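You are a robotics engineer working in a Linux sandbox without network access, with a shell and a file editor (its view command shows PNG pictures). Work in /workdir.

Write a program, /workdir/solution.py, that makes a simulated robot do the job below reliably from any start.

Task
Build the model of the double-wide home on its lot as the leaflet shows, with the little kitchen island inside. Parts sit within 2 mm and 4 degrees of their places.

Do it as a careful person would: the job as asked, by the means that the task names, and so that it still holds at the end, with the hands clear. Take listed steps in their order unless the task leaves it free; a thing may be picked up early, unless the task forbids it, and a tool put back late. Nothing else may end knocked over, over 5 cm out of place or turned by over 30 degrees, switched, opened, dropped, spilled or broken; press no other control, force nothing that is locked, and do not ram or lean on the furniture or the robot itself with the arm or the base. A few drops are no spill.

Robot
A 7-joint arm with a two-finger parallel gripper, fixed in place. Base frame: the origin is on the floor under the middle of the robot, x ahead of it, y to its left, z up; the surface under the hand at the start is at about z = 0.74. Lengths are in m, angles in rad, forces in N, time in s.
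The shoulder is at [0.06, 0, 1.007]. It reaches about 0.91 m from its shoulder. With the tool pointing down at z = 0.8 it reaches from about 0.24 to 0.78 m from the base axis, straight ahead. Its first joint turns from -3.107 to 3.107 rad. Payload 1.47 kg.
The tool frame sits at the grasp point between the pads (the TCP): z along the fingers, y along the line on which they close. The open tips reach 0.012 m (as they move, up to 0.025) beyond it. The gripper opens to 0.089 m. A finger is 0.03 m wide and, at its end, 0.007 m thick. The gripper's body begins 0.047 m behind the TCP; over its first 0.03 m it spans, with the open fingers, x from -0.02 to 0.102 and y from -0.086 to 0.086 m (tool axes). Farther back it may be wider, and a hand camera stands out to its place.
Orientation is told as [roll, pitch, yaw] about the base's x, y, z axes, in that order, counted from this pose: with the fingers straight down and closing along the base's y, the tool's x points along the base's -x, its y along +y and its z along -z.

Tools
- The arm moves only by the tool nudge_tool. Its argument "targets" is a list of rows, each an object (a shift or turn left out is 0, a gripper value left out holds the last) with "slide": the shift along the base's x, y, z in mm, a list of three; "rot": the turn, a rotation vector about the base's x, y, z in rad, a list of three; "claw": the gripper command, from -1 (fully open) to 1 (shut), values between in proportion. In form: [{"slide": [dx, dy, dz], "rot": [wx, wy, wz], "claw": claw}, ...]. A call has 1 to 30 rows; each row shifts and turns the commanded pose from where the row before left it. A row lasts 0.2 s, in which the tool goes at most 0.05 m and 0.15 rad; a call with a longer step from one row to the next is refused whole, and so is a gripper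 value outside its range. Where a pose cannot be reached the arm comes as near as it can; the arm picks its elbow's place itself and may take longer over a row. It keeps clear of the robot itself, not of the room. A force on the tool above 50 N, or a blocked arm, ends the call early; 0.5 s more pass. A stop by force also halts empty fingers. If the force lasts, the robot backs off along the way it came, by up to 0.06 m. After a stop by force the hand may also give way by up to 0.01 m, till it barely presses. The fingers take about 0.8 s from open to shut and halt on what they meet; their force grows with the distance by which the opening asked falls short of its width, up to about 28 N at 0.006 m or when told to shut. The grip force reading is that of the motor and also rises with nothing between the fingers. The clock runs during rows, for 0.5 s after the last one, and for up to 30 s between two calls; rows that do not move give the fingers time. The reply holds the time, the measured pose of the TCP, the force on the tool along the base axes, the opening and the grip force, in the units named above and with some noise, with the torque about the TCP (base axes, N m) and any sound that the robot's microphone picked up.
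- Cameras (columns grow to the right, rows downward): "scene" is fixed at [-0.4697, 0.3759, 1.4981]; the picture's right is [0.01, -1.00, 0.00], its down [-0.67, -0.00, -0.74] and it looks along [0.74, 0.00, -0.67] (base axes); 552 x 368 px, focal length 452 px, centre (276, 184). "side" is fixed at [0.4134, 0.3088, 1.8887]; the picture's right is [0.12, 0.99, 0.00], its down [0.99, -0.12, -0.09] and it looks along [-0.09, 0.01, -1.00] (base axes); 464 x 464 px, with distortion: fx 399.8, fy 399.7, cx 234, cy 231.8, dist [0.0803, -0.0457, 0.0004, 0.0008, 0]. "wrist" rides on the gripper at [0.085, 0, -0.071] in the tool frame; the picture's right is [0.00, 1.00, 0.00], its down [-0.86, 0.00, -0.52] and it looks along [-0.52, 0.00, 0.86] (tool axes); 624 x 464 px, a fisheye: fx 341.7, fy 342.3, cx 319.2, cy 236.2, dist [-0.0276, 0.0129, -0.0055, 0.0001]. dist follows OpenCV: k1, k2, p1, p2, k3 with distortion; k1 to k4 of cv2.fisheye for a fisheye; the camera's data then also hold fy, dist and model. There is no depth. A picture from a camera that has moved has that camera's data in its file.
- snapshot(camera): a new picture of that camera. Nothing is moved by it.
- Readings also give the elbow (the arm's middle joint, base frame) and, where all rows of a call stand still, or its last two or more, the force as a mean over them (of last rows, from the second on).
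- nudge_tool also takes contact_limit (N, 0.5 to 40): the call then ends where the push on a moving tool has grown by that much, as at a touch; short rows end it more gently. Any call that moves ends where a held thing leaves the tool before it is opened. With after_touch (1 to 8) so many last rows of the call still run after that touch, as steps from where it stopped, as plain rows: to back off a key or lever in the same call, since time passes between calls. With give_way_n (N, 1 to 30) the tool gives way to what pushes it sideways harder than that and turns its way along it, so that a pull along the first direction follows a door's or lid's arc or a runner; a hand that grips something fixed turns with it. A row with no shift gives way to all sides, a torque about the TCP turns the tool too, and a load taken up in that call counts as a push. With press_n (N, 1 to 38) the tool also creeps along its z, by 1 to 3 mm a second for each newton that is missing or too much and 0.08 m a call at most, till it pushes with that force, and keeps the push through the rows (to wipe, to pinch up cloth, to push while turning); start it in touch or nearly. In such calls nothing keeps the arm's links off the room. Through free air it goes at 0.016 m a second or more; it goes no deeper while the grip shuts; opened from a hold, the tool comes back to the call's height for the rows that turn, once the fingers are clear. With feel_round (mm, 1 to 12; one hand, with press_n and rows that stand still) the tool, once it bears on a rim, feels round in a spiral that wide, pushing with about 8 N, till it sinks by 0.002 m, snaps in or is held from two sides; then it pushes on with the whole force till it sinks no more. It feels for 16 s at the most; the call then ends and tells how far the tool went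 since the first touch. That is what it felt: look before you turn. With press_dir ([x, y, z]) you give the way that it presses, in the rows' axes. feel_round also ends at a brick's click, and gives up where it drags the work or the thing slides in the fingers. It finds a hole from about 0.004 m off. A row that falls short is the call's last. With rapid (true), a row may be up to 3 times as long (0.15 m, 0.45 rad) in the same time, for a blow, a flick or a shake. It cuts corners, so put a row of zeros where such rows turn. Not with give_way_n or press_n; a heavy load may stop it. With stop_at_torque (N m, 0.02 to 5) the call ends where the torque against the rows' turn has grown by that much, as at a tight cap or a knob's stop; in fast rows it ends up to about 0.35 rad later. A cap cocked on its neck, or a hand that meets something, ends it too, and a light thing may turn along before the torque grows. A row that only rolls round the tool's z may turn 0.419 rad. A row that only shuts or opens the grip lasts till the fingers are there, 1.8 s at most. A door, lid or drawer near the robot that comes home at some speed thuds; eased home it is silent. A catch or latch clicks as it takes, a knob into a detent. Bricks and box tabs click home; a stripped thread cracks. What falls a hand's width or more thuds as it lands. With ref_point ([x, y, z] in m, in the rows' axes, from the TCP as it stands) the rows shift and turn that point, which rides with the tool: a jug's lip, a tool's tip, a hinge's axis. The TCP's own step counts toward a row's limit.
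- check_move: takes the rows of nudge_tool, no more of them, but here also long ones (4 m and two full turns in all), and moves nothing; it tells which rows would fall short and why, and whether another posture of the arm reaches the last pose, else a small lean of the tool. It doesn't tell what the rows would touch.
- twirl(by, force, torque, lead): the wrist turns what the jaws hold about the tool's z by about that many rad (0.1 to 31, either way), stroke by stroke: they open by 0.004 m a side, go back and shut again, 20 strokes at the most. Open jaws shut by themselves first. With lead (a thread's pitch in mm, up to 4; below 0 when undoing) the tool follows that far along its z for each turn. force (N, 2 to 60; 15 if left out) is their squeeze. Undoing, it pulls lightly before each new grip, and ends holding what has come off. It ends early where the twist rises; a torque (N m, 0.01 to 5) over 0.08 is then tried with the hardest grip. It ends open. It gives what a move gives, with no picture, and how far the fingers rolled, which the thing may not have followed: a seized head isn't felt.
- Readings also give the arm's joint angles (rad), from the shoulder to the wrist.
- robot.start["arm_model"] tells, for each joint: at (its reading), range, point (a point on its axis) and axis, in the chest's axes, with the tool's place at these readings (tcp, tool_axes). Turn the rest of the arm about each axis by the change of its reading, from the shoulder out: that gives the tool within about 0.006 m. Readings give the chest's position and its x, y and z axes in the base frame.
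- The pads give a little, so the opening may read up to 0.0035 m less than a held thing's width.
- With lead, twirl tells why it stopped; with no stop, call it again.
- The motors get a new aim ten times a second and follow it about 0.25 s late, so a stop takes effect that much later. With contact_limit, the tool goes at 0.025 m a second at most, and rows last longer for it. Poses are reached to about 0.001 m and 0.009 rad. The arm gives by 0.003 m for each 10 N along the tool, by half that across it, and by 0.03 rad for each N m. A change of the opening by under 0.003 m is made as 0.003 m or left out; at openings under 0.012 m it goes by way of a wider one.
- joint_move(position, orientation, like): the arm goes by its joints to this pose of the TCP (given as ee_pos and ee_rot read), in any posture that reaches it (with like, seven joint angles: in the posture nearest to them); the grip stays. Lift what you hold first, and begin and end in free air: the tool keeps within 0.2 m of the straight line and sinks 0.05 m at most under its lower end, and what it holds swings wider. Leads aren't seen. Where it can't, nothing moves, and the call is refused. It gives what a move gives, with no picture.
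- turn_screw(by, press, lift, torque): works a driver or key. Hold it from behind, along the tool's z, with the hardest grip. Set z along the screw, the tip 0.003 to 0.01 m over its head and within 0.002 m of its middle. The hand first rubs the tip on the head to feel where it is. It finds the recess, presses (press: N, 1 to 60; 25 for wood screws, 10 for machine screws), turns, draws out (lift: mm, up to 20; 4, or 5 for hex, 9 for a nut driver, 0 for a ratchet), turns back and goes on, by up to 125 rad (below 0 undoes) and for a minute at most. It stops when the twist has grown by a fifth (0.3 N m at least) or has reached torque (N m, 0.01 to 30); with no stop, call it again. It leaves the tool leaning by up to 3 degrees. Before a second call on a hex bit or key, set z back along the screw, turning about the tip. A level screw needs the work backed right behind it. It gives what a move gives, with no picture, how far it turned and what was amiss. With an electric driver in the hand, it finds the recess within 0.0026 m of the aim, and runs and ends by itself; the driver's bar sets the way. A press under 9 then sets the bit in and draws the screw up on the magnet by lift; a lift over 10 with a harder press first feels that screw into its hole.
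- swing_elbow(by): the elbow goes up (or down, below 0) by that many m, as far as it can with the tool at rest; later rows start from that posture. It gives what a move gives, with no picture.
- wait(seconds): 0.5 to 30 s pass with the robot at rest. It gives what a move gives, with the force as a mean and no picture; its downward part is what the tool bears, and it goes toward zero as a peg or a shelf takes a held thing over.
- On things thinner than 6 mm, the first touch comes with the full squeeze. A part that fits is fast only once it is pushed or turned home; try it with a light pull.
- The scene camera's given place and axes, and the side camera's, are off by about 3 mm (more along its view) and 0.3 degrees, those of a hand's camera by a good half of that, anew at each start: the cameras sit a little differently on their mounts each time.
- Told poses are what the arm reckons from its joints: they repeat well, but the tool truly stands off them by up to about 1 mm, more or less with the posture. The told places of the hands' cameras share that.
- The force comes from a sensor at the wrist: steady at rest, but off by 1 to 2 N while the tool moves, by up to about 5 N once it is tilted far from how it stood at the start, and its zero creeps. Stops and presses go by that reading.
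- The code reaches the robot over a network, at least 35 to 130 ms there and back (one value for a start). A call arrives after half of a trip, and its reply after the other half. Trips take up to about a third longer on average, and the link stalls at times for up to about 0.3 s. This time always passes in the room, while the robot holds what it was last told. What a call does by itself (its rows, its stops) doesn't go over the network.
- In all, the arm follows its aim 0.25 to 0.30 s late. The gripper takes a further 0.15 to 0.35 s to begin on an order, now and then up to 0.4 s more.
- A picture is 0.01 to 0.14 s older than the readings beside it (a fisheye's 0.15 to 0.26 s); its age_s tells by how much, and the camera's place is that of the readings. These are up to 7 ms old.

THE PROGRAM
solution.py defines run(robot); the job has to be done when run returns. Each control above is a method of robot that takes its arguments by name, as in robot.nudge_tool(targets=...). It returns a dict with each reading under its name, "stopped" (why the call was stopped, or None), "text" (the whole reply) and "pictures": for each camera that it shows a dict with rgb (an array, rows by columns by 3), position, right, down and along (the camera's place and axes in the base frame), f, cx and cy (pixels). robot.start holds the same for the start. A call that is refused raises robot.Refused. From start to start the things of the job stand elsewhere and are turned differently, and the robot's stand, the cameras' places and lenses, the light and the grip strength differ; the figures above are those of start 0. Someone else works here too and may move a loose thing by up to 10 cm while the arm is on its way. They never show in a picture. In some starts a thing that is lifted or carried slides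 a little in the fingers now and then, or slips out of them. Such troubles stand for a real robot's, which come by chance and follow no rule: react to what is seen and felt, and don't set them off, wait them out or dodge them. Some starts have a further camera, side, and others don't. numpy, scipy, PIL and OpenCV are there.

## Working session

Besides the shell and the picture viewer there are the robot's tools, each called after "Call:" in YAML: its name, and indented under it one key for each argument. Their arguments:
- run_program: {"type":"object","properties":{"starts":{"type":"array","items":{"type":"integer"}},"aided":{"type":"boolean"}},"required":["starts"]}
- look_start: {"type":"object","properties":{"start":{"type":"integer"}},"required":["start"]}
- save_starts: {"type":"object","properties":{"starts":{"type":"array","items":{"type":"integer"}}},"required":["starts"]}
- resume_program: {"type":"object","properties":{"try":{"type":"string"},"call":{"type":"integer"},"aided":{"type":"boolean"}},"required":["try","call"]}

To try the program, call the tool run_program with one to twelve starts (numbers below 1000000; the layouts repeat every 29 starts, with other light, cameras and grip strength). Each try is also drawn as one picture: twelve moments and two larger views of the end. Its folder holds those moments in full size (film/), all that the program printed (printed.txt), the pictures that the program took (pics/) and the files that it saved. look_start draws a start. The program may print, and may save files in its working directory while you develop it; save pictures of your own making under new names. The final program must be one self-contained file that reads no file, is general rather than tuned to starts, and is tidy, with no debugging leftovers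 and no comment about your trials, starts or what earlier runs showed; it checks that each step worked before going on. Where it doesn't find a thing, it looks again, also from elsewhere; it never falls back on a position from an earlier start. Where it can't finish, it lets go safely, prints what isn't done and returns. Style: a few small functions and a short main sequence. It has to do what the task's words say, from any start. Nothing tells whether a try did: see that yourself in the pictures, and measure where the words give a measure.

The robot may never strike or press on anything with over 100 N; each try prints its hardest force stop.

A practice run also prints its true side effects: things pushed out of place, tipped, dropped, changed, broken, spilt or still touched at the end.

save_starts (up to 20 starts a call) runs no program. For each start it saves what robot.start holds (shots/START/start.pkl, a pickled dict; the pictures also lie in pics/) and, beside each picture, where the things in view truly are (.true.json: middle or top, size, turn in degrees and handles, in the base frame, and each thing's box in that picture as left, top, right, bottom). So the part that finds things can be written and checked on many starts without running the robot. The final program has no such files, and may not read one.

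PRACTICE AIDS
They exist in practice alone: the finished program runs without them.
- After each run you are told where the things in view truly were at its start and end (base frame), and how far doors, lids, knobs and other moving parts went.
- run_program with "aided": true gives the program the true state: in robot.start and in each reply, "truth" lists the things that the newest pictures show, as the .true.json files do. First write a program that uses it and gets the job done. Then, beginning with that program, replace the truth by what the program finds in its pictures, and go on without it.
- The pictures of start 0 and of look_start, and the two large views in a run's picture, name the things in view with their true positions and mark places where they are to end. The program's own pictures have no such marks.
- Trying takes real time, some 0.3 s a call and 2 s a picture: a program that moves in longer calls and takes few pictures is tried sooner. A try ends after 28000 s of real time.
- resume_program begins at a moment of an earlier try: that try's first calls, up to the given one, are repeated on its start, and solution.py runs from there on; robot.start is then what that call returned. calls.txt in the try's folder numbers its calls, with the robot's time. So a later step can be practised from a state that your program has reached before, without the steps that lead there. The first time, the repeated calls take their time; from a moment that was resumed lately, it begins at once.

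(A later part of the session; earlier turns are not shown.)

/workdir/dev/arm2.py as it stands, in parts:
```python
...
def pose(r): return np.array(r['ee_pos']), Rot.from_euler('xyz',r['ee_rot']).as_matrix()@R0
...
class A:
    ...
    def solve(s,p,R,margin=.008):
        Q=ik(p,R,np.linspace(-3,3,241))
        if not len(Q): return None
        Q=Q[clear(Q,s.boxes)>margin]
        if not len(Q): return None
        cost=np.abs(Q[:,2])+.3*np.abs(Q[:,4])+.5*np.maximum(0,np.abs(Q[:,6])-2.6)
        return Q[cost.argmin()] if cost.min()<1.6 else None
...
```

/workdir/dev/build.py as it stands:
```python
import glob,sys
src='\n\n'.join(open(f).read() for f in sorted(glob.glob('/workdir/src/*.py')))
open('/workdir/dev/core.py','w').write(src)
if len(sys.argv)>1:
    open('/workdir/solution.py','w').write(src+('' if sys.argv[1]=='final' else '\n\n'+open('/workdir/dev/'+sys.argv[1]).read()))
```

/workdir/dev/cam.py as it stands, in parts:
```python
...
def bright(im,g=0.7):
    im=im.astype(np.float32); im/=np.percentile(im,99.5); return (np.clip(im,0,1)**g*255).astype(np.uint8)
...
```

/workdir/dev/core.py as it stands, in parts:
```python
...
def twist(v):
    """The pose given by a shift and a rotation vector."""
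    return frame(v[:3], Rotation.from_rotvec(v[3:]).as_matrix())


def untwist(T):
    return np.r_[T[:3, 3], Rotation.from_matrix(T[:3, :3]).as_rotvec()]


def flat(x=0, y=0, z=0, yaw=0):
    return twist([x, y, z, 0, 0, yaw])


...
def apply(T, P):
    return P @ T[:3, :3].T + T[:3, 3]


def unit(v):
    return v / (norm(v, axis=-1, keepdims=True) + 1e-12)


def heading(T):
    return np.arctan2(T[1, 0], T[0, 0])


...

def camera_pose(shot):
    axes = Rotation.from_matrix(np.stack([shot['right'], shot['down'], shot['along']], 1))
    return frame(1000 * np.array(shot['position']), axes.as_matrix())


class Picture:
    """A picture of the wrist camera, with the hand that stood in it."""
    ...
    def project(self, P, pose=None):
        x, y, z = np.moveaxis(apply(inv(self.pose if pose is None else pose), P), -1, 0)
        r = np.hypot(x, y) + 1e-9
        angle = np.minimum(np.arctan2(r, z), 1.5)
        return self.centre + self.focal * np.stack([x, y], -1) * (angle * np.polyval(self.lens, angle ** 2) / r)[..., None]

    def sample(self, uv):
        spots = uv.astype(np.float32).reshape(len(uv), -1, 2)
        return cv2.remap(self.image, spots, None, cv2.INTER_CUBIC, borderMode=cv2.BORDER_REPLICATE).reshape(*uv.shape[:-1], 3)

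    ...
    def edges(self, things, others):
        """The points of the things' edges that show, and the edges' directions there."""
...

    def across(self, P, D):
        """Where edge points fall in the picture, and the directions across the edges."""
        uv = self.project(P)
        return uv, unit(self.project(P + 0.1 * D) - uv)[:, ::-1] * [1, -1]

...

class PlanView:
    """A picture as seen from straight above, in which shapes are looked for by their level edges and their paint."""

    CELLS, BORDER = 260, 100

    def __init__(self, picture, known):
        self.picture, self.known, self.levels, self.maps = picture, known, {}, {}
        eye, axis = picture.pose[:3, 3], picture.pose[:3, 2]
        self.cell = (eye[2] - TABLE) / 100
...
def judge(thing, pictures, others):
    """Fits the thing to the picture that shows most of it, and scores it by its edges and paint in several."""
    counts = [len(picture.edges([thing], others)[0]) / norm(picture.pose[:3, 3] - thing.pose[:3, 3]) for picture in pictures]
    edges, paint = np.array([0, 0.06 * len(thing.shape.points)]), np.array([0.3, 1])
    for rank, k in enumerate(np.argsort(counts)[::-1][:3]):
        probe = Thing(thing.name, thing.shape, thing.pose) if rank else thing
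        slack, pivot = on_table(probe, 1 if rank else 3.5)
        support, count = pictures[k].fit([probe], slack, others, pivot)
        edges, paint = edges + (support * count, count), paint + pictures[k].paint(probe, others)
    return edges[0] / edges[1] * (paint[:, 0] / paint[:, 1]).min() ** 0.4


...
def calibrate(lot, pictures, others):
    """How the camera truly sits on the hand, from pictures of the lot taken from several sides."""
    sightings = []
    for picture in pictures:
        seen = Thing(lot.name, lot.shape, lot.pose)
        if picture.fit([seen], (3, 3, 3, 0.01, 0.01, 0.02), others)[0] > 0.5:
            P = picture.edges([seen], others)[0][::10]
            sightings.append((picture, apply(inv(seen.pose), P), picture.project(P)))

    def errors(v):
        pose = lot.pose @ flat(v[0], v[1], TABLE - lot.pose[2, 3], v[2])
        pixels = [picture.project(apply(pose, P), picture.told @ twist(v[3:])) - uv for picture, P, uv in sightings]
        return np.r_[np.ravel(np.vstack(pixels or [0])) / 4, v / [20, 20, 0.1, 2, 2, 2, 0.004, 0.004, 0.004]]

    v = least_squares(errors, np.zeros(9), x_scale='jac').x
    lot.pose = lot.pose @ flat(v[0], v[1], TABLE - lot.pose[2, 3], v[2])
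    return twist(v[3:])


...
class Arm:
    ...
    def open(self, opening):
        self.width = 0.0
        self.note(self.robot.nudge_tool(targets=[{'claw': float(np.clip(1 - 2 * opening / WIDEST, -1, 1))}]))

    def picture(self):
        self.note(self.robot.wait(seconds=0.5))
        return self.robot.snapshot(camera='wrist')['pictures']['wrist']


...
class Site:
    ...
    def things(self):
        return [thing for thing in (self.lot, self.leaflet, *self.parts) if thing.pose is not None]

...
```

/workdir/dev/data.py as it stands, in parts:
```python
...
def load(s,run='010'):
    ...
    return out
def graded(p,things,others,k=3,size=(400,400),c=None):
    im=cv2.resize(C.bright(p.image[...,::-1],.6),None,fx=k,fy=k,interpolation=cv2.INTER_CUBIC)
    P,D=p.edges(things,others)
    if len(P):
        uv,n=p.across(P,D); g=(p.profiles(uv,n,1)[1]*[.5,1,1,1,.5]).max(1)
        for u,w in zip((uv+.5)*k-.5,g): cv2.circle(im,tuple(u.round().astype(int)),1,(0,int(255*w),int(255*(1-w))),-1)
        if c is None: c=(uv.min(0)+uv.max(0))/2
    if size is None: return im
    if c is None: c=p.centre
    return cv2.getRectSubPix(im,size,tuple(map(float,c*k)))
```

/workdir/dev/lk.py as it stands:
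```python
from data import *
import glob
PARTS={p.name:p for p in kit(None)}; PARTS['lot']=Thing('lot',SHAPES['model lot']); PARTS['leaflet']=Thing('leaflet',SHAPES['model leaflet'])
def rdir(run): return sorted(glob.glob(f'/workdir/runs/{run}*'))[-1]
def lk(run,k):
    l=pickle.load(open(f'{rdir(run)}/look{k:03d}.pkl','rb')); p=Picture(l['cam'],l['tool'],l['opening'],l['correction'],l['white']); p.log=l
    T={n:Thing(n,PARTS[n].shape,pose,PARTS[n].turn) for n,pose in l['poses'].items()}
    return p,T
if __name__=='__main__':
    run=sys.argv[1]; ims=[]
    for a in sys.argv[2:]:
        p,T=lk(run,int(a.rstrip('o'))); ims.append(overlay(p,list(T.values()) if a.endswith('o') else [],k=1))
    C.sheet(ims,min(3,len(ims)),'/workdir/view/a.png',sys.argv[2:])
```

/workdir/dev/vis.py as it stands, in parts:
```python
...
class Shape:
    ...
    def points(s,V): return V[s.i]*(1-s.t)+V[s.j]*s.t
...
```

View /workdir/view/a.png

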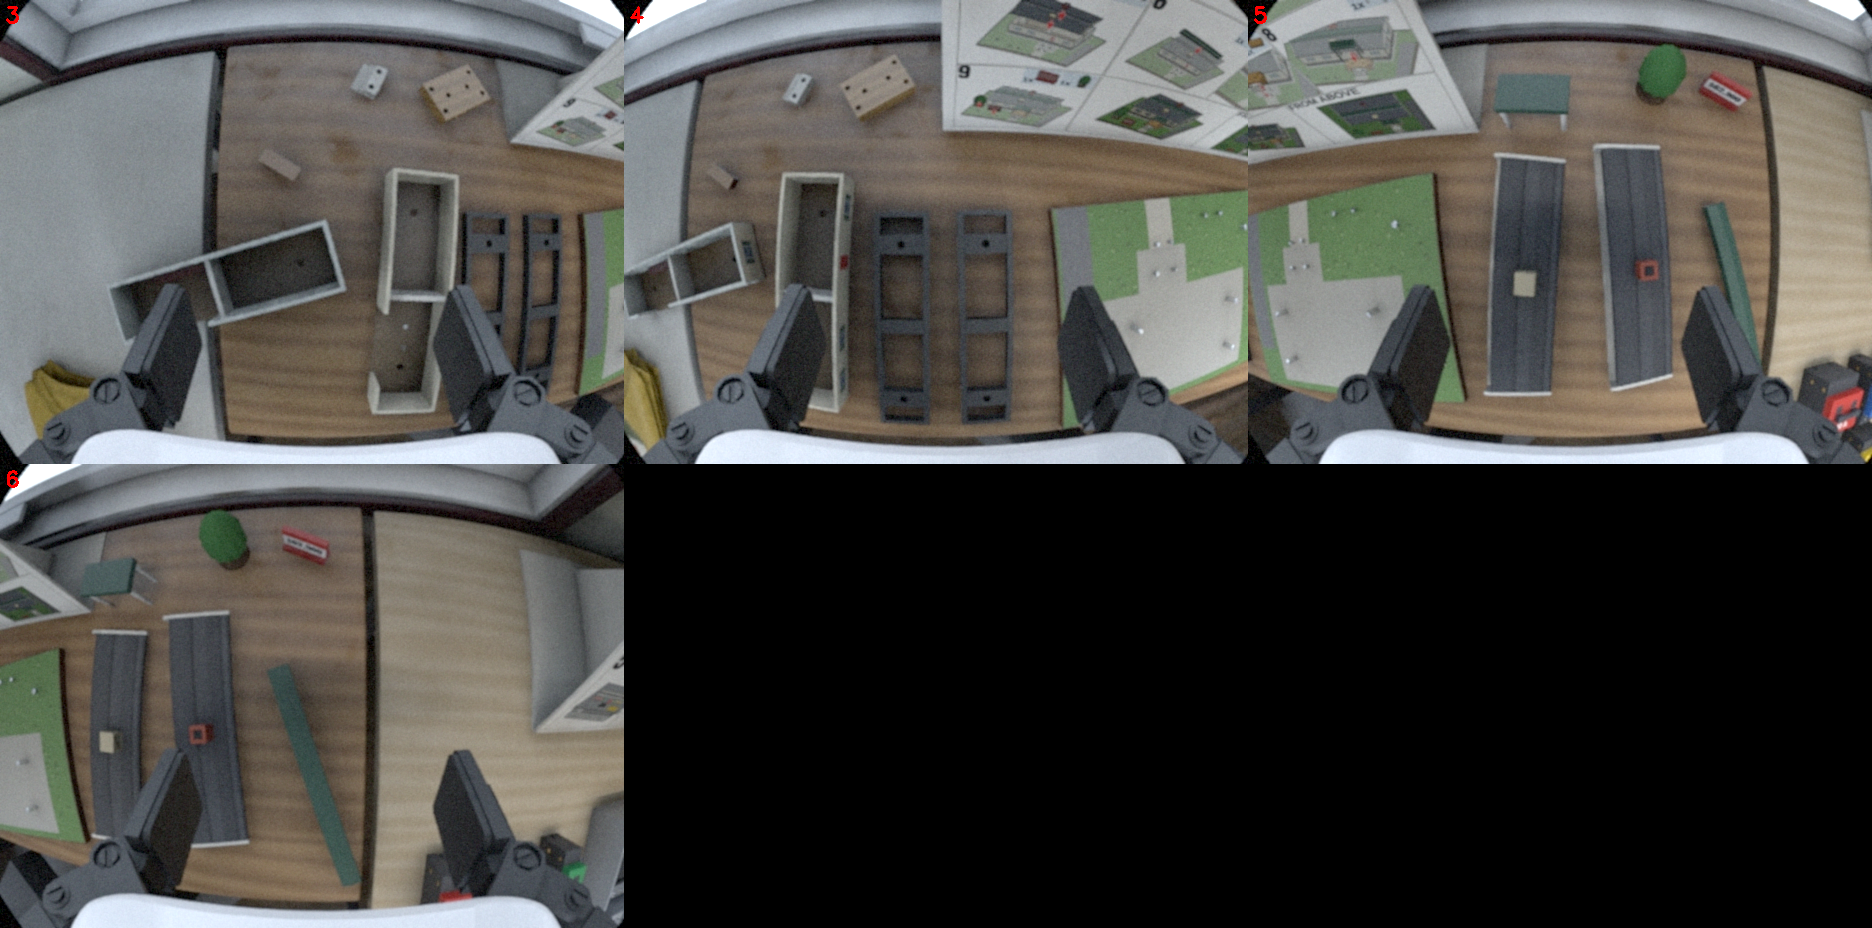

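```bash
cd /workdir; cp dev/core.py dev/core_old.py; python3 - <<'E'
s=open('src/30_vision.py').read()
a=s.index('    def across(self'); b=s.index('class PlanView')
new='''    def cues(self, things, others, pivot, reach, most=5000):
        """What the picture holds across the things' edges, at every half pixel up to reach.

        For each edge point: by how many pixels it crosses its edge per unit twist of the pivot,
        the change of colour across the edge, and how clearly each change is a parallel edge.
        """
        P, D = self.edges(things, others)
        if not len(P):
            return np.zeros((0, 6)), *np.zeros((2, 0, 4 * reach + 1), np.float32)
        P, D = P[::len(P) // most + 1], D[::len(P) // most + 1]
        uv = self.project(P)
        along = unit(self.project(P + 0.1 * D) - uv)
        normal = along[:, ::-1] * [1, -1]
        moved = np.array([self.project(apply(pivot @ nudge @ inv(pivot), P)) for nudge in NUDGES])
        offsets = np.arange(-2 * reach - 1, 2 * reach + 2)[:, None, None] / 2
        colours = self.sample(uv[:, None, None] + offsets * normal[:, None, None] + [[-1.5], [0], [1.5]] * along[:, None, None])
        slopes = norm((colours[:, 2:] - colours[:, :-2]).mean(2), axis=2)
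        askew = norm(colours[:, 1:-1, 2] - colours[:, 1:-1, 0], axis=2)
        peaks = slopes >= cv2.dilate(slopes, np.ones((1, 3), np.uint8))
        crests = peaks * slopes ** 4 / (slopes ** 4 + (self.grain ** 2 + 0.5 * askew ** 2) ** 2)
        return 1e4 * ((moved - uv) * normal).sum(2).T, slopes, crests


def guess(levers, crests, slack, offset):
    """The twist that puts most edge points on edges, for a pivot that is off its prior by offset. Found by evolution."""
    random, width = np.random.default_rng(0), crests.shape[1]
    starts, levers = np.arange(len(levers)) * width, np.float32(2 * levers.T)

    def score(twists, soft):
        at = (np.float32(twists) @ levers + width / 2).clip(0, width - 1).astype(int)
        return soft.take(at + starts).mean(1) * np.exp(-0.005 * (((twists + offset) / slack) ** 2).sum(1))

    swarm = slack * random.normal(size=(SWARM, 6)) * random.uniform(0.3, 1.3, (SWARM, 1))
    for blur in np.geomspace(max(BLUR * norm(levers.T * slack) / len(starts) ** 0.5, 1.2), 1.2, STAGES):
        soft = cv2.GaussianBlur(crests, (0, 1), blur)
        scores = score(swarm, soft)
        for _ in range(GENS):
            leaders, (a, b) = random.choice(np.argsort(-scores)[:ELITE], SWARM), random.choice(swarm, (2, SWARM))
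            trials = swarm + random.uniform(0, 1, (SWARM, 1)) * (swarm[leaders] - swarm) + random.uniform(0, 0.6, (SWARM, 1)) * (a - b)
            better = score(trials, soft)
            swarm[better > scores], scores = trials[better > scores], np.maximum(better, scores)
    return swarm[scores.argmax()]


def refinement(levers, slopes, crests, slack, offset):
    """The twist that draws edge points to the nearest edges, for a pivot that is off its prior by offset."""
    crests, rows = crests[:, 1:-1] * np.exp(-np.arange(-3, 4) ** 2 / 8), np.arange(len(levers))
    k = crests.argmax(1)
    a, b, c = (slopes[rows, k + j] for j in range(3))
    off = (k - 3) / 2 + np.clip((a - c) / np.minimum(a - 2 * b + c, -1e-6), -1, 1) / 4
    weighted = levers.T * crests[rows, k] / (1 + 4 * off ** 2)
    return np.linalg.solve(weighted @ levers + np.diag(slack ** -2), weighted @ off - offset / slack ** 2)


def fit(things, pictures, slack, others, pivot=None):
    """Moves the things as one till their edges lie on those of the pictures.

    The slack tells how far they may be off, as a twist of the pivot. Returns the share of
    their visible edge points that the pictures bear out, and the number of these points.
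    """
    start = pivot = things[0].pose if pivot is None else pivot
    slack = np.array(slack)
    for reach in (40, 10, 2, 2, 2, 1):
        cues = [picture.cues(things, others, pivot, reach, 300 // len(pictures) if reach > 2 else 1500) for picture in pictures]
        levers, slopes, crests = (np.vstack(column) for column in zip(*cues))
        offset = untwist(inv(start) @ pivot)
        if len(levers) < 10 or reach == 1:
            return (crests * [0.5, 1, 1, 1, 0.5]).max(1).sum() / (len(levers) + 5) if reach == 1 else 0.0, len(levers)
        if reach > 2:
            change = guess(levers, crests, slack * reach / 40, offset * reach / 40)
        else:
            change = refinement(levers, slopes, crests, slack, offset)
        for thing in things:
            thing.pose = pivot @ twist(change) @ inv(pivot) @ thing.pose
        pivot = pivot @ twist(change)


'''
s=s[:a]+new+s[b:]
s=s.replace("def camera_pose","NUDGES = [twist(1e-4 * axis) for axis in np.eye(6)]\nSWARM, STAGES, GENS, ELITE, BLUR = 250, 5, 5, 25, 0.2\n\n\ndef camera_pose",1)
s=s.replace("pictures[k].fit([probe], slack, others, pivot)","fit([probe], [pictures[k]], slack, others, pivot)").replace("picture.fit([seen], (3,","fit([seen], [picture], (3,")
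open('src/30_vision.py','w').write(s)
import re
for f in ('src/60_site.py','src/70_job.py'):
    s=open(f).read(); s=re.sub(r"picture\.fit\((\[[\w.]+\]|site\.built), ",r"fit(\1, [picture], ",s); open(f,'w').write(s)
E
python3 dev/build.py; grep -n "fit(" src/60_site.py src/70_job.py | cut -c1-150
cat > dev/t20.py <<'E'
# capture test of the fitter
from lk import *
import core, core_old
def cases(runs,by):
    out=[]
    for r in runs:
        for f in sorted(glob.glob(rdir(r)+'/look*.pkl')):
            l=pickle.load(open(f,'rb'))
            if l['by'] in by: out.append((r,int(f[-7:-4])))
    return out
RUNS=['016_start1','016_start2','016_start4','015_start9']
def trials(kind,n):
    R=np.random.default_rng(1); cs=cases(RUNS,('sight',)); out=[]
    for i in R.permutation(len(cs))[:n]:
        p,T=lk(*cs[i]); l=p.log; o=list(T.values())
        if kind=='lot': th=[T[k] for k in l['built']]; pv=T[l['held']].pose; slack=np.array([5,5,1,.004,.004,.025]); s0=(1.5,1.5,1,.004,.004,.008); pv=flat(*pv[:2,3],760,heading(T['lot'].pose))
        else: th=[T[l['held']]]; pv=p.tool; slack=np.array([2.5,.4,4,.003,.05,.003]); s0=slack/4
        sup=fit(th,[p],s0,o,pv)[0]
        if sup>.7: out.append((cs[i],p,th,o,pv,slack,sup,[t.pose for t in th],R.normal(size=6)*slack*(1 if kind=='lot' else 1)))
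    return out
def test(tr,old=False):
    bad=[];t=time.time()
    for c,p,th,o,pv,slack,sup,poses,d in tr:
        for x,q in zip(th,poses): x.pose=pv@twist(d)@inv(pv)@q
        if old:
            q=core_old.Picture(p.log['cam'],p.tool,p.log['opening'],p.log['correction'],p.white); s=q.fit(th,slack,o,pv)[0]
        else: s=fit(th,[p],slack,o,pv)[0]
        if s<sup-.06: bad.append((c[1],th[0].name,round(sup,2),round(s,2)))
    return len(bad),len(tr),round((time.time()-t)/len(tr),3),bad[:0]
if __name__=='__main__':
    TR=[trials(k,110) for k in ('lot','held')]
    print('old',[test(t,True) for t in TR])
    for par in ((250,5,5,25,.2),(250,5,5,25,.35),(250,5,5,25,.1),(250,5,5,80,.2),(500,5,4,50,.2),(250,6,10,80,.2)):
        core.SWARM,core.STAGES,core.GENS,core.ELITE,core.BLUR=par; print(par,[test(t) for t in TR],flush=True)
E
cd dev; export OMP_NUM_THREADS=1 OPENBLAS_NUM_THREADS=1; python3 t20.py
```

```text
src/60_site.py:121:            if fit([part], [picture], slack, site.things(), pivot)[0] < 0.35:
src/70_job.py:49:    support, _ = fit(site.built, [picture], (1.5, 1.5, 1, 0.004, 0.004, 0.008), site.things(), pivot)
src/70_job.py:59:    support = fit([part], [picture], (0.3, 0.4, 0.08, 0.003, 0.001, 0.003), others, tool)[0]
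src/70_job.py:61:    better = fit([slid], [picture], (2, 0.4, 4, 0.003, 0.05, 0.003), others, level)[0]
src/70_job.py:78:            fit([part.holder], [picture], (0.4, 0.4, 0.2, 0.002, 0.002, 0.003), site.things())
src/70_job.py:101:    support, _ = fit([part], [picture], (1.2, 1.2, 1.2, 0.015, 0.015, 0.015), site.things())
old [(5, 91, 0.389, []), (4, 76, 0.07, [])]
(250, 5, 5, 25, 0.2) [(2, 91, 0.362, []), (5, 76, 0.055, [])]
(250, 5, 5, 25, 0.35) [(2, 91, 0.357, []), (7, 76, 0.058, [])]
(250, 5, 5, 25, 0.1) [(3, 91, 0.371, []), (5, 76, 0.057, [])]
(250, 5, 5, 80, 0.2) [(3, 91, 0.369, []), (4, 76, 0.057, [])]
(500, 5, 4, 50, 0.2) [(3, 91, 0.38, []), (2, 76, 0.058, [])]
(250, 6, 10, 80, 0.2) [(3, 91, 0.386, []), (5, 76, 0.066, [])]
```

```bash
cd /workdir/dev; export OMP_NUM_THREADS=1 OPENBLAS_NUM_THREADS=1; cat > t21.py <<'E'
from t20 import *
for kind in('lot','held'):
  tr=trials(kind,110)
  for c,p,th,o,pv,slack,sup,poses,d in tr:
    for x,q in zip(th,poses): x.pose=pv@twist(d)@inv(pv)@q
    s,n=fit(th,[p],slack,o,pv); e=untwist(inv(pv)@th[0].pose@inv(poses[0])@pv)
    if s<sup-.06: print(c,th[0].name,n,round(sup,2),round(s,2),d/slack,e/slack)
p,T=lk('016_start2',53); t=T['chimney roof']; o=list(T.values()); a=t.pose
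for sl in ((2,.4,4,.003,.05,.003),(2.5,.4,4,.003,.07,.003),(3,1,4,.02,.07,.02)):
    t.pose=a; print(fit([t],[p],sl,o,p.tool),untwist(inv(p.tool)@t.pose@inv(a)@p.tool))
p,T=lk('016_start2',56); t=T['chimney roof']; o=list(T.values()); a=T['grey section'].pose@flat(z=34)
for sl in ((.5,.5,.5,.003,.003,.003),(2,2,3,.08,.02,.02)):
    t.pose=a; print(fit([t],[p],sl,o),untwist(inv(a)@t.pose))
E
python3 t21.py
```

```text
('016_start4', 88) lot 796 0.86 0.77 [ 1.18 -1.   -2.28  0.77 -1.2  -0.33] [ 0.13 -0.02 -1.47 -0.28 -0.55 -0.1 ]
('016_start4', 18) lot 391 0.89 0.6 [0.2  1.84 0.05 1.36 1.77 0.08] [ 0.06  1.82  0.15  0.43  0.34 -0.07]
('016_start2', 86) stairway 130 0.85 0.62 [-0.63  0.33 -2.46  3.1  -0.7  -0.73] [-1.3   0.48 -2.43  2.79  2.27 -0.72]
('016_start4', 98) stairway 112 0.81 0.71 [ 0.48  1.6  -2.28  0.26 -1.1   0.59] [-1.33  1.59 -2.38  0.26  2.18  0.6 ]
('016_start4', 33) grey section 673 0.8 0.67 [ 1.18 -1.   -2.28  0.77 -1.2  -0.33] [ 0.44 -0.7  -0.53  0.47 -0.79 -0.01]
('016_start1', 65) cooler roof 348 0.72 0.63 [ 1.74  0.18 -0.19 -0.67  0.59  0.05] [ 1.44  0.33  0.02 -0.3  -1.28 -0.04]
('016_start2', 69) ridge cap 106 0.88 0.77 [ 0.23  0.03 -1.37  2.18 -1.39 -1.08] [ 0.26  0.46 -0.6   1.99 -0.78  0.15]
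(np.float64(0.6521735277062646), 367) [-2.21 -0.36  4.4   0.    0.04  0.  ]
(np.float64(0.7036370231885919), 362) [-2.22  0.71  2.99 -0.    0.07 -0.  ]
(np.float64(0.7052627803171814), 361) [-2.22  0.86  2.98 -0.    0.07  0.  ]
(np.float64(0.49388831428921615), 421) [-0.73 -0.71 -1.07 -0.   -0.   -0.  ]
(np.float64(0.6122742588514642), 421) [-0.81 -2.51  0.19 -0.07 -0.   -0.01]
```

```bash
cd /workdir/dev; export OMP_NUM_THREADS=1 OPENBLAS_NUM_THREADS=1; grep -n "def graded" -A14 data.py; python3 - <<'E'
s=open('data.py').read(); a=s.index('def graded'); b=s.find('\ndef ',a+5); b=len(s) if b<0 else b
open('data.py','w').write(s[:a]+'''def graded(pic,things,others,k=2,size=None,c=None):
    im=cv2.resize(C.bright(pic.image[...,::-1],.7),None,fx=k,fy=k,interpolation=cv2.INTER_CUBIC)
    if things:
        P,D=pic.edges(things,others)
        if len(P):
            g=(pic.cues(things,others,np.eye(4),1)[2]*[.5,1,1,1,.5]).max(1)
            for u,v in zip((pic.project(P)+.5)*k-.5,g): cv2.circle(im,tuple(u.round().astype(int)),1 if k>1 else 0,(0,int(255*v),int(255*(1-v))),-1)
    return im if size is None else cv2.getRectSubPix(im,(int(size[0]*k),int(size[1]*k)),tuple(map(float,(c+.5)*k)))
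'''+s[b:])
E
python3 - <<'E'
from lk import *
ims=[]
p,T=lk('016_start2',53); t=T['chimney roof']; o=list(T.values()); fit([t],[p],(2.5,.4,4,.003,.07,.003),o,p.tool); ims.append(graded(p,[t],o,1.5))
p,T=lk('016_start2',56); t=T['chimney roof']; o=list(T.values()); t.pose=T['grey section'].pose@flat(z=34); fit([t],[p],(2,2,3,.08,.02,.02),o); ims.append(graded(p,[t],o,1.5))
cv2.imwrite('/workdir/view/a.png',np.hstack(ims)[100:600])
E
```

```text
45:def graded(p,things,others,k=3,size=(400,400),c=None):
46-    im=cv2.resize(C.bright(p.image[...,::-1],.6),None,fx=k,fy=k,interpolation=cv2.INTER_CUBIC)
47-    P,D=p.edges(things,others)
48-    if len(P):
49-        uv,n=p.across(P,D); g=(p.profiles(uv,n,1)[1]*[.5,1,1,1,.5]).max(1)
50-        for u,w in zip((uv+.5)*k-.5,g): cv2.circle(im,tuple(u.round().astype(int)),1,(0,int(255*w),int(255*(1-w))),-1)
51-        if c is None: c=(uv.min(0)+uv.max(0))/2
52-    if size is None: return im
53-    if c is None: c=p.centre
54-    return cv2.getRectSubPix(im,size,tuple(map(float,c*k)))
```

View /workdir/view/a.png

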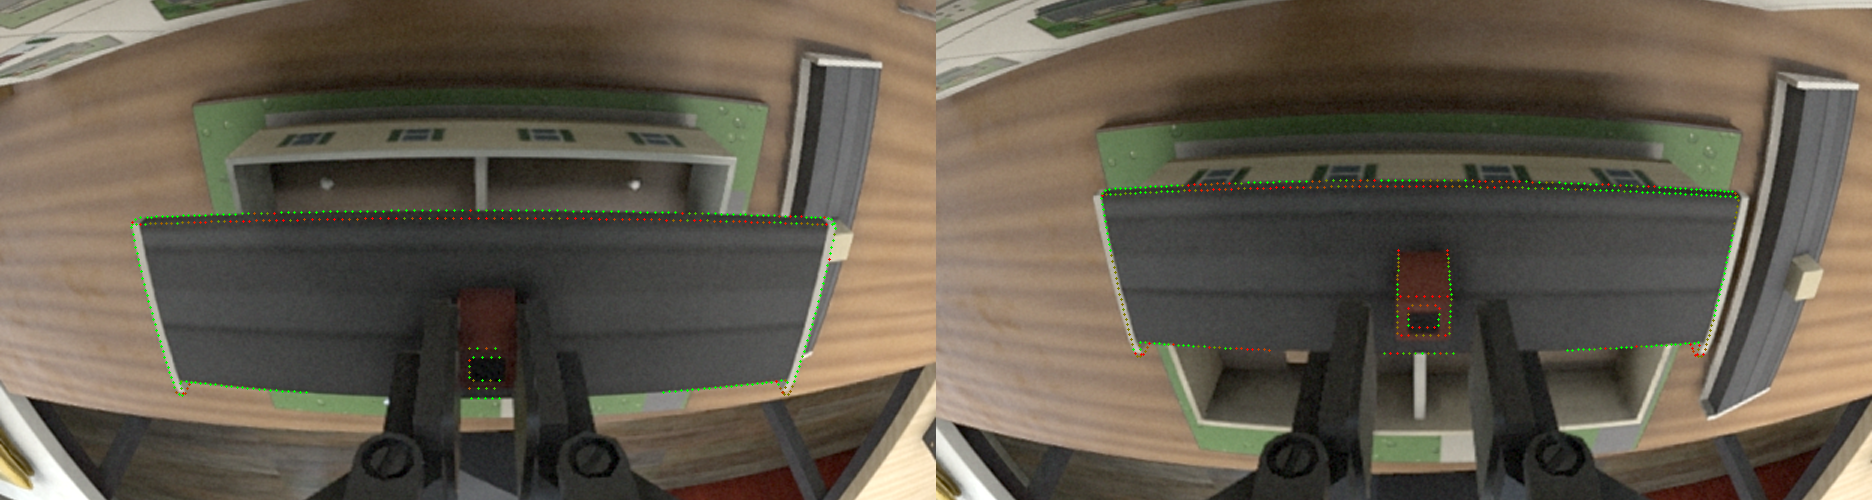

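```bash
cd /workdir; ls; ls src dev; wc -l src/*; cat src/00_head.py src/10_geometry.py src/20_kit.py
```

```text
dev
pics
runs
shots
solution.py
src
start0
view
dev:
R.pkl
X29.pkl
X30.pkl
X36.pkl
X41.pkl
X43.pkl
X50.pkl
X55.pkl
__pycache__
arm.py
arm2.py
build.py
cam.py
core.py
core_old.py
data.py
f1.py
f2.py
f3.py
fit2.py
fitdim.py
he11.npy
kin.py
leaf.py
lk.py
models.py
moved.py
ov.py
q.py
rect.py
s_fine.py
s_survey.py
s_under.py
show.py
t1.py
t10.py
t11.py
t12.py
t13.py
t14.py
t15.py
t16.py
t17.py
t18.py
t19.py
t2.py
t20.py
t21.py
t3.py
t4.py
t5.py
t6.py
t7.py
t8.py
t9.py
tr.py
tv.sh
vis.py
w_chaos0.py
w_log.py
w_tmp.py
x_feel.py
zoom.py

src:
00_head.py
10_geometry.py
20_kit.py
30_vision.py
40_arm.py
50_plan.py
60_site.py
70_job.py
   21 src/00_head.py
  167 src/10_geometry.py
  142 src/20_kit.py
  278 src/30_vision.py
  206 src/40_arm.py
  106 src/50_plan.py
  122 src/60_site.py
  182 src/70_job.py
 1224 total
"""Builds the model of the double-wide home on its lot, in the order of the leaflet.

Every part is known by its shape and is found and measured by its edges in the wrist camera's
pictures. Lengths are in mm, and poses are 4x4 matrices in the base frame unless said otherwise.
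"""
import contextlib
import heapq
import itertools

import cv2
import numpy as np
from numpy.linalg import inv, norm
from scipy.optimize import least_squares
from scipy.spatial import ConvexHull
from scipy.spatial.transform import Rotation

TABLE = 740.0


class Failed(Exception):
    """A step did not work out."""
# ---------------------------------------------------------------- geometry

def frame(p=(0, 0, 0), R=np.eye(3)):
    T = np.eye(4)
    T[:3, :3], T[:3, 3] = R, p
    return T


def twist(v):
    """The pose given by a shift and a rotation vector."""
    return frame(v[:3], Rotation.from_rotvec(v[3:]).as_matrix())


def untwist(T):
    return np.r_[T[:3, 3], Rotation.from_matrix(T[:3, :3]).as_rotvec()]


def flat(x=0, y=0, z=0, yaw=0):
    return twist([x, y, z, 0, 0, yaw])


def pitched(angle):
    return twist([0, 0, 0, 0, angle, 0])


def apply(T, P):
    return P @ T[:3, :3].T + T[:3, 3]


def unit(v):
    return v / (norm(v, axis=-1, keepdims=True) + 1e-12)


def heading(T):
    return np.arctan2(T[1, 0], T[0, 0])


def box(x0, x1, y0, y1, z0, z1):
    return np.array(list(itertools.product((x0, x1), (y0, y1), (z0, z1))), float)


def block(x, y, z0, z1):
    return box(-x, x, -y, y, z0, z1)


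def bar(x0, x1, *section):
    """A bar along x with the given (y, z) cross-section."""
    return np.array([(x, y, z) for x in (x0, x1) for y, z in section], float)


def ring(x, y, z, r, n=20):
    a = np.arange(n) * 2 * np.pi / n
    return np.stack([x + r * np.cos(a), y + r * np.sin(a), np.full(n, z)], 1)


def lathe(x, y, *profile):
    """An upright round body with the given (z, radius) profile."""
    return np.vstack([ring(x, y, z, r) for z, r in profile])


def outline(z, *corners):
    return np.array([(x, y, z) for x, y in corners], float)


def stripe(x0, x1, y, z):
    return np.linspace((x0, y, z), (x1, y, z), 7)


class Solid:
    """The convex body round some corners."""

    def __init__(self, corners):
        hull = ConvexHull(corners)
        faces = hull.equations
        self.planes = faces[np.unique(faces.round(4) + 0.0, axis=0, return_index=True)[1]]
        self.low, self.high, self.middle = corners.min(0), corners.max(0), corners.mean(0)
        self.radius = norm(corners - self.middle, axis=1).max()
        self.edges = [(corners[tri[k - 1]], corners[tri[k - 2]], faces[f, :3], faces[beside[k], :3])
                      for f, (tri, beside) in enumerate(zip(hull.simplices, hull.neighbors)) for k in range(3)
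                      if beside[k] > f and faces[f, :3] @ faces[beside[k], :3] < 0.9995]

    def distance(self, P):
        """How far the points are outside, at least."""
        Q = np.ascontiguousarray(P.reshape(-1, 3).T)
        by_planes = (self.planes[:, :3] @ Q + self.planes[:, 3:]).max(0)
        by_box = norm(Q - Q.clip(self.low[:, None], self.high[:, None]), axis=0)
        return np.where(by_box > 0, np.maximum(by_planes, by_box), by_planes).reshape(P.shape[:-1])

    def hides(self, P, eye, shrink):
        """Which of the lines from the points to the eye pass through the body."""
        hidden = norm(np.cross(unit(P - eye), self.middle - eye), axis=1) < self.radius - shrink
        start = P[hidden] @ self.planes[:, :3].T + self.planes[:, 3] + shrink
        rate = (eye - P[hidden]) @ self.planes[:, :3].T + 1e-9
        cross = -start / rate
        hidden[hidden] = np.where(rate < 0, cross, 0).max(1, initial=0) < np.where(rate > 0, cross, 1).min(1, initial=1)
        return hidden


class Shape:
    """Convex solids, outlines drawn on them and stripes of known tint, with sample points along all edges.

    A sighting of it counts from the score sure on.
    """

    def __init__(self, solids, outlines=(), paint=(), step=2.0, sure=0.48):
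        self.solids, self.paint, self.sure = [Solid(corners) for corners in solids], paint, sure
        self.corners = np.vstack(solids)
        self.low, self.high = self.corners.min(0), self.corners.max(0)
        edges = [edge for solid in self.solids for edge in solid.edges]
        for line in outlines:
            normal = unit(np.cross(line, np.roll(line, -1, 0)).sum(0))
            edges += [(p, q, normal, normal) for p, q in zip(line, np.roll(line, -1, 0))]
        rows, run = [], 0.0
        for p, q, a, b in edges:
            n, run = divmod(run + norm(q - p) / step, 1)
            rows += [(p + (q - p) * (k + 0.5) / n, unit(q - p), a, b) for k in range(int(n))]
        P, D, a, b = np.moveaxis(np.array(rows), 1, 0)
        cos = (a * b).sum(1, keepdims=True)
        sides = unit(a - cos * b) - b / 2, unit(b - cos * a) - a / 2, unit(a + b)
        filled = sum(self.distance(P + 0.2 * side) < 0 for side in sides)
        real = (cos[:, 0] > 0.9999) | (filled == 0) | (filled == 2)
        self.points, self.along, self.faces = P[real], D[real], np.stack([a, b])[:, real]
        self.round = ((cos > 0.9) & (cos < 0.9999))[real, 0]
        self.hollow = (filled == 2)[real] & ~self.round

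    def distance(self, P):
        return np.min([solid.distance(P) for solid in self.solids], 0)

    def hides(self, P, eye, shrink=0.15):
        return np.any([solid.hides(P, eye, shrink) for solid in self.solids], 0)

    def seen_from(self, eye):
        """Which edge points show from there. Round surfaces show only their outline."""
        a, b = (unit(eye - self.points) * self.faces).sum(-1)
        seen = np.where(self.round, a * b < 0, (np.maximum(a, b) > 0.05) | self.hollow)
        seen[seen] = ~self.hides(self.points[seen], eye)
        return seen


class Thing:
    """Something with a shape and, once it is found, a pose. It looks the same when it is turned by turn."""

    def __init__(self, name, shape, pose=None, turn=2 * np.pi):
        self.name, self.shape, self.pose, self.turn = name, shape, pose, turn


def obstacle(pose, *solids):
    return Thing('obstacle', Shape(solids, step=500), pose)


def clearance(centres, radii, things, enough=15.0):
    """How far each set of balls keeps from the things, up to enough."""
    Q = np.ascontiguousarray(centres.reshape(-1, 3).T)
    radii = np.broadcast_to(radii, centres.shape[:-1]).ravel()
    gap = np.full(len(radii), enough)
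    for thing in things:
        back = inv(thing.pose)
        P = back[:3, :3] @ Q + back[:3, 3:]
        near = np.maximum(thing.shape.low[:, None] - P, P - thing.shape.high[:, None]).max(0) < radii + gap
        if near.any():
            gap[near] = np.minimum(gap[near], thing.shape.distance(P[:, near].T) - radii[near])
    return gap.reshape(centres.shape[:-1]).min(-1)


def overlap(a, b):
    return any(clearance(apply(one.pose, np.vstack([one.shape.points, *(solid.middle for solid in one.shape.solids)])), 0, [other]) < -1
               for one, other in ((a, b), (b, a)))
# ---------------------------------------------------------------- the kit
# A part's frame has its origin in the middle of its underside and x along its length.
# A tint is the logarithm of red / green, blue / green and brightness, against the lot's concrete.

CONCRETE, GRASS, BLACK, SLATE = (0, 0, 0), (-0.3, -0.46, -0.5), (0, 0.07, -1), (-0.02, 0.1, -0.7)
GREY, CREAM, SAND, BRICK = (-0.03, 0.03, 0.1), (0.02, -0.05, 0.05), (0.06, -0.15, 0.2), (0.58, -0.12, -0.5)
PINE, TEAL, LEAF = (-0.29, -0.09, -0.8), (-0.19, 0.03, -0.6), (-0.5, -0.58, -1)
RED, OAK, TAUPE = (0.8, 0.02, -0.55), (0.14, -0.14, -0.3), (0.14, -0.1, -0.45)


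def peg(x, y, z0, z1, r):
    return lathe(x, y, (z0, r), (z1 - 0.45 * r, r), (z1, 0.55 * r))


def lot_shape():
    pegs = [peg(x, y, 11, 30, 2.9) for x in (-70, 70) for y in (12.25, 67.5)] + [peg(-106, -65.6, 11, 19.5, 2.9)]
    pegs += [peg(x + side * apart, y, 11, 19.2, 2.0) for side in (-1, 1)
             for x, apart, y in ((30, 12, -36.6), (30, 9, -64.1), (-45.3, 13, -85.75))]
    concrete = outline(11.75, (103.2, 97.8), (-103.2, 97.8), (-103.2, -19), (-1.85, -19), (-1.85, -59.7), (14, -59.7),
                       (14, -106.7), (46, -106.7), (46, -59.7), (61.85, -59.7), (61.85, -19), (103.2, -19))
    driveway = outline(11.75, (111, -106.7), (141, -106.7), (141, 59), (111, 59))
    paint = [(GRASS, stripe(-135, -15, -40, 11.3)), (GRASS, outline(11.3, *itertools.product((70, 85, 100), (-40, -90))))]
    return Shape([block(144.3, 106.7, 0, 11.2)] + pegs, [concrete, driveway], paint, step=3, sure=0.45)


def leaflet_shape():
    def on_board(*spots):
        return np.array([(x, 0.1673 * z - 47.2, z) for x, z in spots])
    paint = [(CONCRETE, on_board(*itertools.product((x,), range(10, 100, 20)))) for x in (-205, 50, 190)]
    board = bar(-210, 210, (-47, 0), (-46, 0), (3.2, 300), (4.2, 300))
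    return Shape([board], [on_board((78, 14), (170, 14), (170, 81), (78, 81))], paint, step=5, sure=0.5)


def chassis_shape():
    rails = [box(-98, 98, 18 * side, 23 * side, 0, 12) for side in (-1, 1)]
    bars = [box(x0, x1, -18, 18, 0, 12) for x0, x1 in ((-98, -94), (-78, -62), (-6, 6), (62, 78), (94, 98))]
    paint = [(BLACK, stripe(-90, 90, y, 12)) for y in (-20.5, 20.5)]
    paint += [(BLACK, outline(12, *itertools.product((-70, 0, 70), (-10, 10))))]
    return Shape(rails + bars, [ring(x, 0, 12, 3.35) for x in (-70, 70)], paint, sure=0.44)


def section_shape(tint, doorway, fittings):
    """The doorway, from one x to another, is in the marriage wall at +y."""
    walls = [box(-100, 100, -27.4, -24.4, 5, 40), box(-100, doorway[0], 24.4, 27.4, 5, 40),
             box(doorway[1], 100, 24.4, 27.4, 5, 40)]
    walls += [box(x0, x1, -24.4, 24.4, 5, top) for x0, x1, top in ((-100, -97, 40), (-2, 2, 33), (97, 100, 40))]
    paint = [(tint, stripe(*doorway, y, 40) * [side, 1, 1]) for side, y in ((1, -25.9), (-1, -25.9), (-1, 25.9))]
    return Shape([block(100, 27.4, 0, 5)] + walls + fittings, [ring(x, 0, 5, 3.35) for x in (-70, 70)], paint)


def roof_shape(tint, x, y, top, outlines=()):
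    """The high edge is at +y, and the cooler or chimney measures 2x by 2y."""
    plug = np.vstack([block(96.5, 24, 3.3, 6), block(94.3, 21.8, 0, 0)])
    slope = bar(-101, 101, (-31, 6), (-31, 9.8), (21.5, 22.8), (21.5, 6))
    gables = [bar(101 * side, 104 * side, (-31, 6), (-31, 9.8), (27.5, 24.2), (27.5, 6)) for side in (-1, 1)]
    solids = [plug, slope, box(-101, 101, 21.5, 27.5, 6, 8), box(-x, x, -6 - y, y - 6, 12, top)] + gables
    paint = [(SLATE, stripe(20, 90, -5, 16.3)), (SLATE, stripe(-90, -20, -5, 16.3))]
    return Shape(solids, outlines, paint + [(tint, outline(top, *itertools.product((-5.3, 5.3), (-11, -6, -1))))])


def ridge_shape():
    keel = bar(-100.3, 100.3, (-5.6, 14.3), (5.6, 14.3), (-5.6, 3), (5.6, 3), (-3.4, 0), (3.4, 0))
    cap = bar(-100.3, 100.3, (-9, 14.3), (9, 14.3), (-9, 22), (9, 22), (-3, 24.4), (3, 24.4))
    paint = [(PINE, stripe(x0, x1, 0, 24.5)) for x0, x1 in ((-97, -85), (-70, 70), (85, 97))]
    return Shape([keel, cap], paint=paint)


def island_shape():
    solids = [block(16.95, 5.95, 0, 11.5), block(17.95, 6.45, 11.5, 13)]
    return Shape(solids, paint=[(TAUPE, stripe(-14, 14, 0, 13))], step=1, sure=0.54)


def stairway_shape():
    steps = [box(-15, 15, y0, y1, 0, top) for y0, y1, top in ((0.1, 11.9, 12), (-5.9, 0.1, 8), (-11.9, -5.9, 4))]
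    paint = [(GREY, stripe(-4, 4, 5, 12)), (GREY, stripe(-12, 12, -9, 4))]
    return Shape(steps, [ring(x, 5.1, 12, 2.5) for x in (-9, 9)], paint, step=1.5)


def porch_shape():
    holes = [(x, y) for x in (-24, 24) for y in (-12, 12)] + [(-12, 0), (12, 0)]
    paint = [(OAK, stripe(-18, 18, y, 16)) for y in (-13, 13)]
    return Shape([block(28.9, 19.95, 0, 16)], [ring(x, y, 16, 2.4) for x, y in holes], paint, step=1.5)


def canopy_shape():
    posts = [lathe(x, y, (0, 1.25), (1, 2.1), (47.5, 2.1)) for x in (-24, 24) for y in (-12, 12)]
    paint = [(TEAL, stripe(-22, 22, y, 56)) for y in (-9, 9)]
    return Shape([block(27.7, 15.25, 47.5, 56)] + posts, paint=paint, step=1.5, sure=0.42)


def sign_shape():
    label = np.array([(-20.2, -2.8, 10.3), (20.2, -2.8, 10.3), (20.2, -2.8, 27.4), (-20.2, -2.8, 27.4)])
    solids = [block(21, 7, 0, 8.5), block(21, 2.8, 8.5, 36)]
    return Shape(solids, [label, label * [-1, -1, 1]], [(RED, stripe(-18, 18, 0, 36))], step=1.5)


def tree_shape():
    crown = lathe(0, 0, (23.3, 15.8), (26, 17.8), (49, 17.8), (65, 11.8), (76, 0.8))
    solids = [lathe(0, 0, (0, 16), (10, 14.7)), lathe(0, 0, (10, 4.5), (23.3, 4.5)), crown]
    return Shape(solids, paint=[(LEAF, ring(0, 0, 66, 10.9, 10))], sure=0.35)


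class Part(Thing):
    """A part of the kit, which has its seat (x, y, z, yaw) on its holder.

    Each hold is a place (x, y, z) between the pads, the heading of the line on which they close and the width there.
    The part is aimed at its seat from the height hover, after it has come down aside of it in the lot's y.
    """

    def __init__(self, name, shape, holder, seat, holds, hover, aside=0.0, turn=2 * np.pi):
        super().__init__(name, shape, None, turn)
        self.holder, self.seat, self.holds, self.hover, self.aside = holder, flat(*seat), holds, hover, aside

    def seats(self):
        return [self.holder.pose @ self.seat @ flat(yaw=yaw) for yaw in np.arange(0, 6.28, self.turn)]


def kit(lot):
    """The parts in the order of the leaflet's steps."""
    half, chassis = np.pi, chassis_shape()
    crossbar, partition = [((0, 0, 8), 0, 12)], [((0, 0, 27), 0, 4)]
    grey = Part('grey section', section_shape(GREY, (12, 75), [box(4, 60, -24.4, -15.4, 5, 17.1)]),
                lot, (0, 67.5, 24, half), partition, 11)
    cream = Part('cream section', section_shape(CREAM, (-75, -12), [peg(x, 0, 5, 10, 1.8) for x in (-50, -30)]),
                 lot, (0, 12.25, 24), partition, 11, -4)
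    flue = outline(36, (-4, -10), (4, -10), (4, -2), (-4, -2))
    porch = Part('porch', porch_shape(), lot, (30, -36.6, 12), [((0, 0, 9), 0, 57.8), ((0, 0, 9), half / 2, 40)], 12, -6, half)
    return [
        Part('back chassis', chassis, lot, (0, 67.5, 12), crossbar, 23, turn=half),
        Part('front chassis', chassis, lot, (0, 12.25, 12), crossbar, 23, turn=half),
        grey,
        cream,
        Part('island', island_shape(), cream, (-40, 0, 5), [((0, 0, 8), 0, 35.9), ((0, 0, 8), half / 2, 12.9)], 39, turn=half),
        Part('chimney roof', roof_shape(BRICK, 7, 7, 36, [flue]), grey, (0, 0, 34), [((0, -6, 29), 0, 14)], 11),
        Part('cooler roof', roof_shape(SAND, 9, 8, 31), cream, (0, 0, 34), [((0, -6, 27), 0, 18)], 11, -4),
        Part('ridge cap', ridge_shape(), lot, (0, 39.9, 66.3), [((x, 0, 20), half / 2, 18) for x in (-22, 22)], 21, turn=half),
        porch,
        Part('stairway', stairway_shape(), lot, (30, -69.2, 12), [((0, 2, 7), 0, 30), ((0, 0, 4), half / 2, 23.8)], 12, -4),
        Part('canopy', canopy_shape(), porch, (0, 0, 0), [((0, 0, 52), 0, 55.4), ((0, 0, 52), half / 2, 30.6)], 21, -4, half),
        Part('sign', sign_shape(), lot, (-45.3, -85.75, 12), [((0, 0, 24), 0, 42), ((0, 0, 28), half / 2, 5.6)], 12, turn=half),
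        Part('tree', tree_shape(), lot, (-106, -65.6, 12), [((0, 0, 38), k * half / 6, 35.6) for k in range(6)], 13, turn=half / 6),
    ]
```

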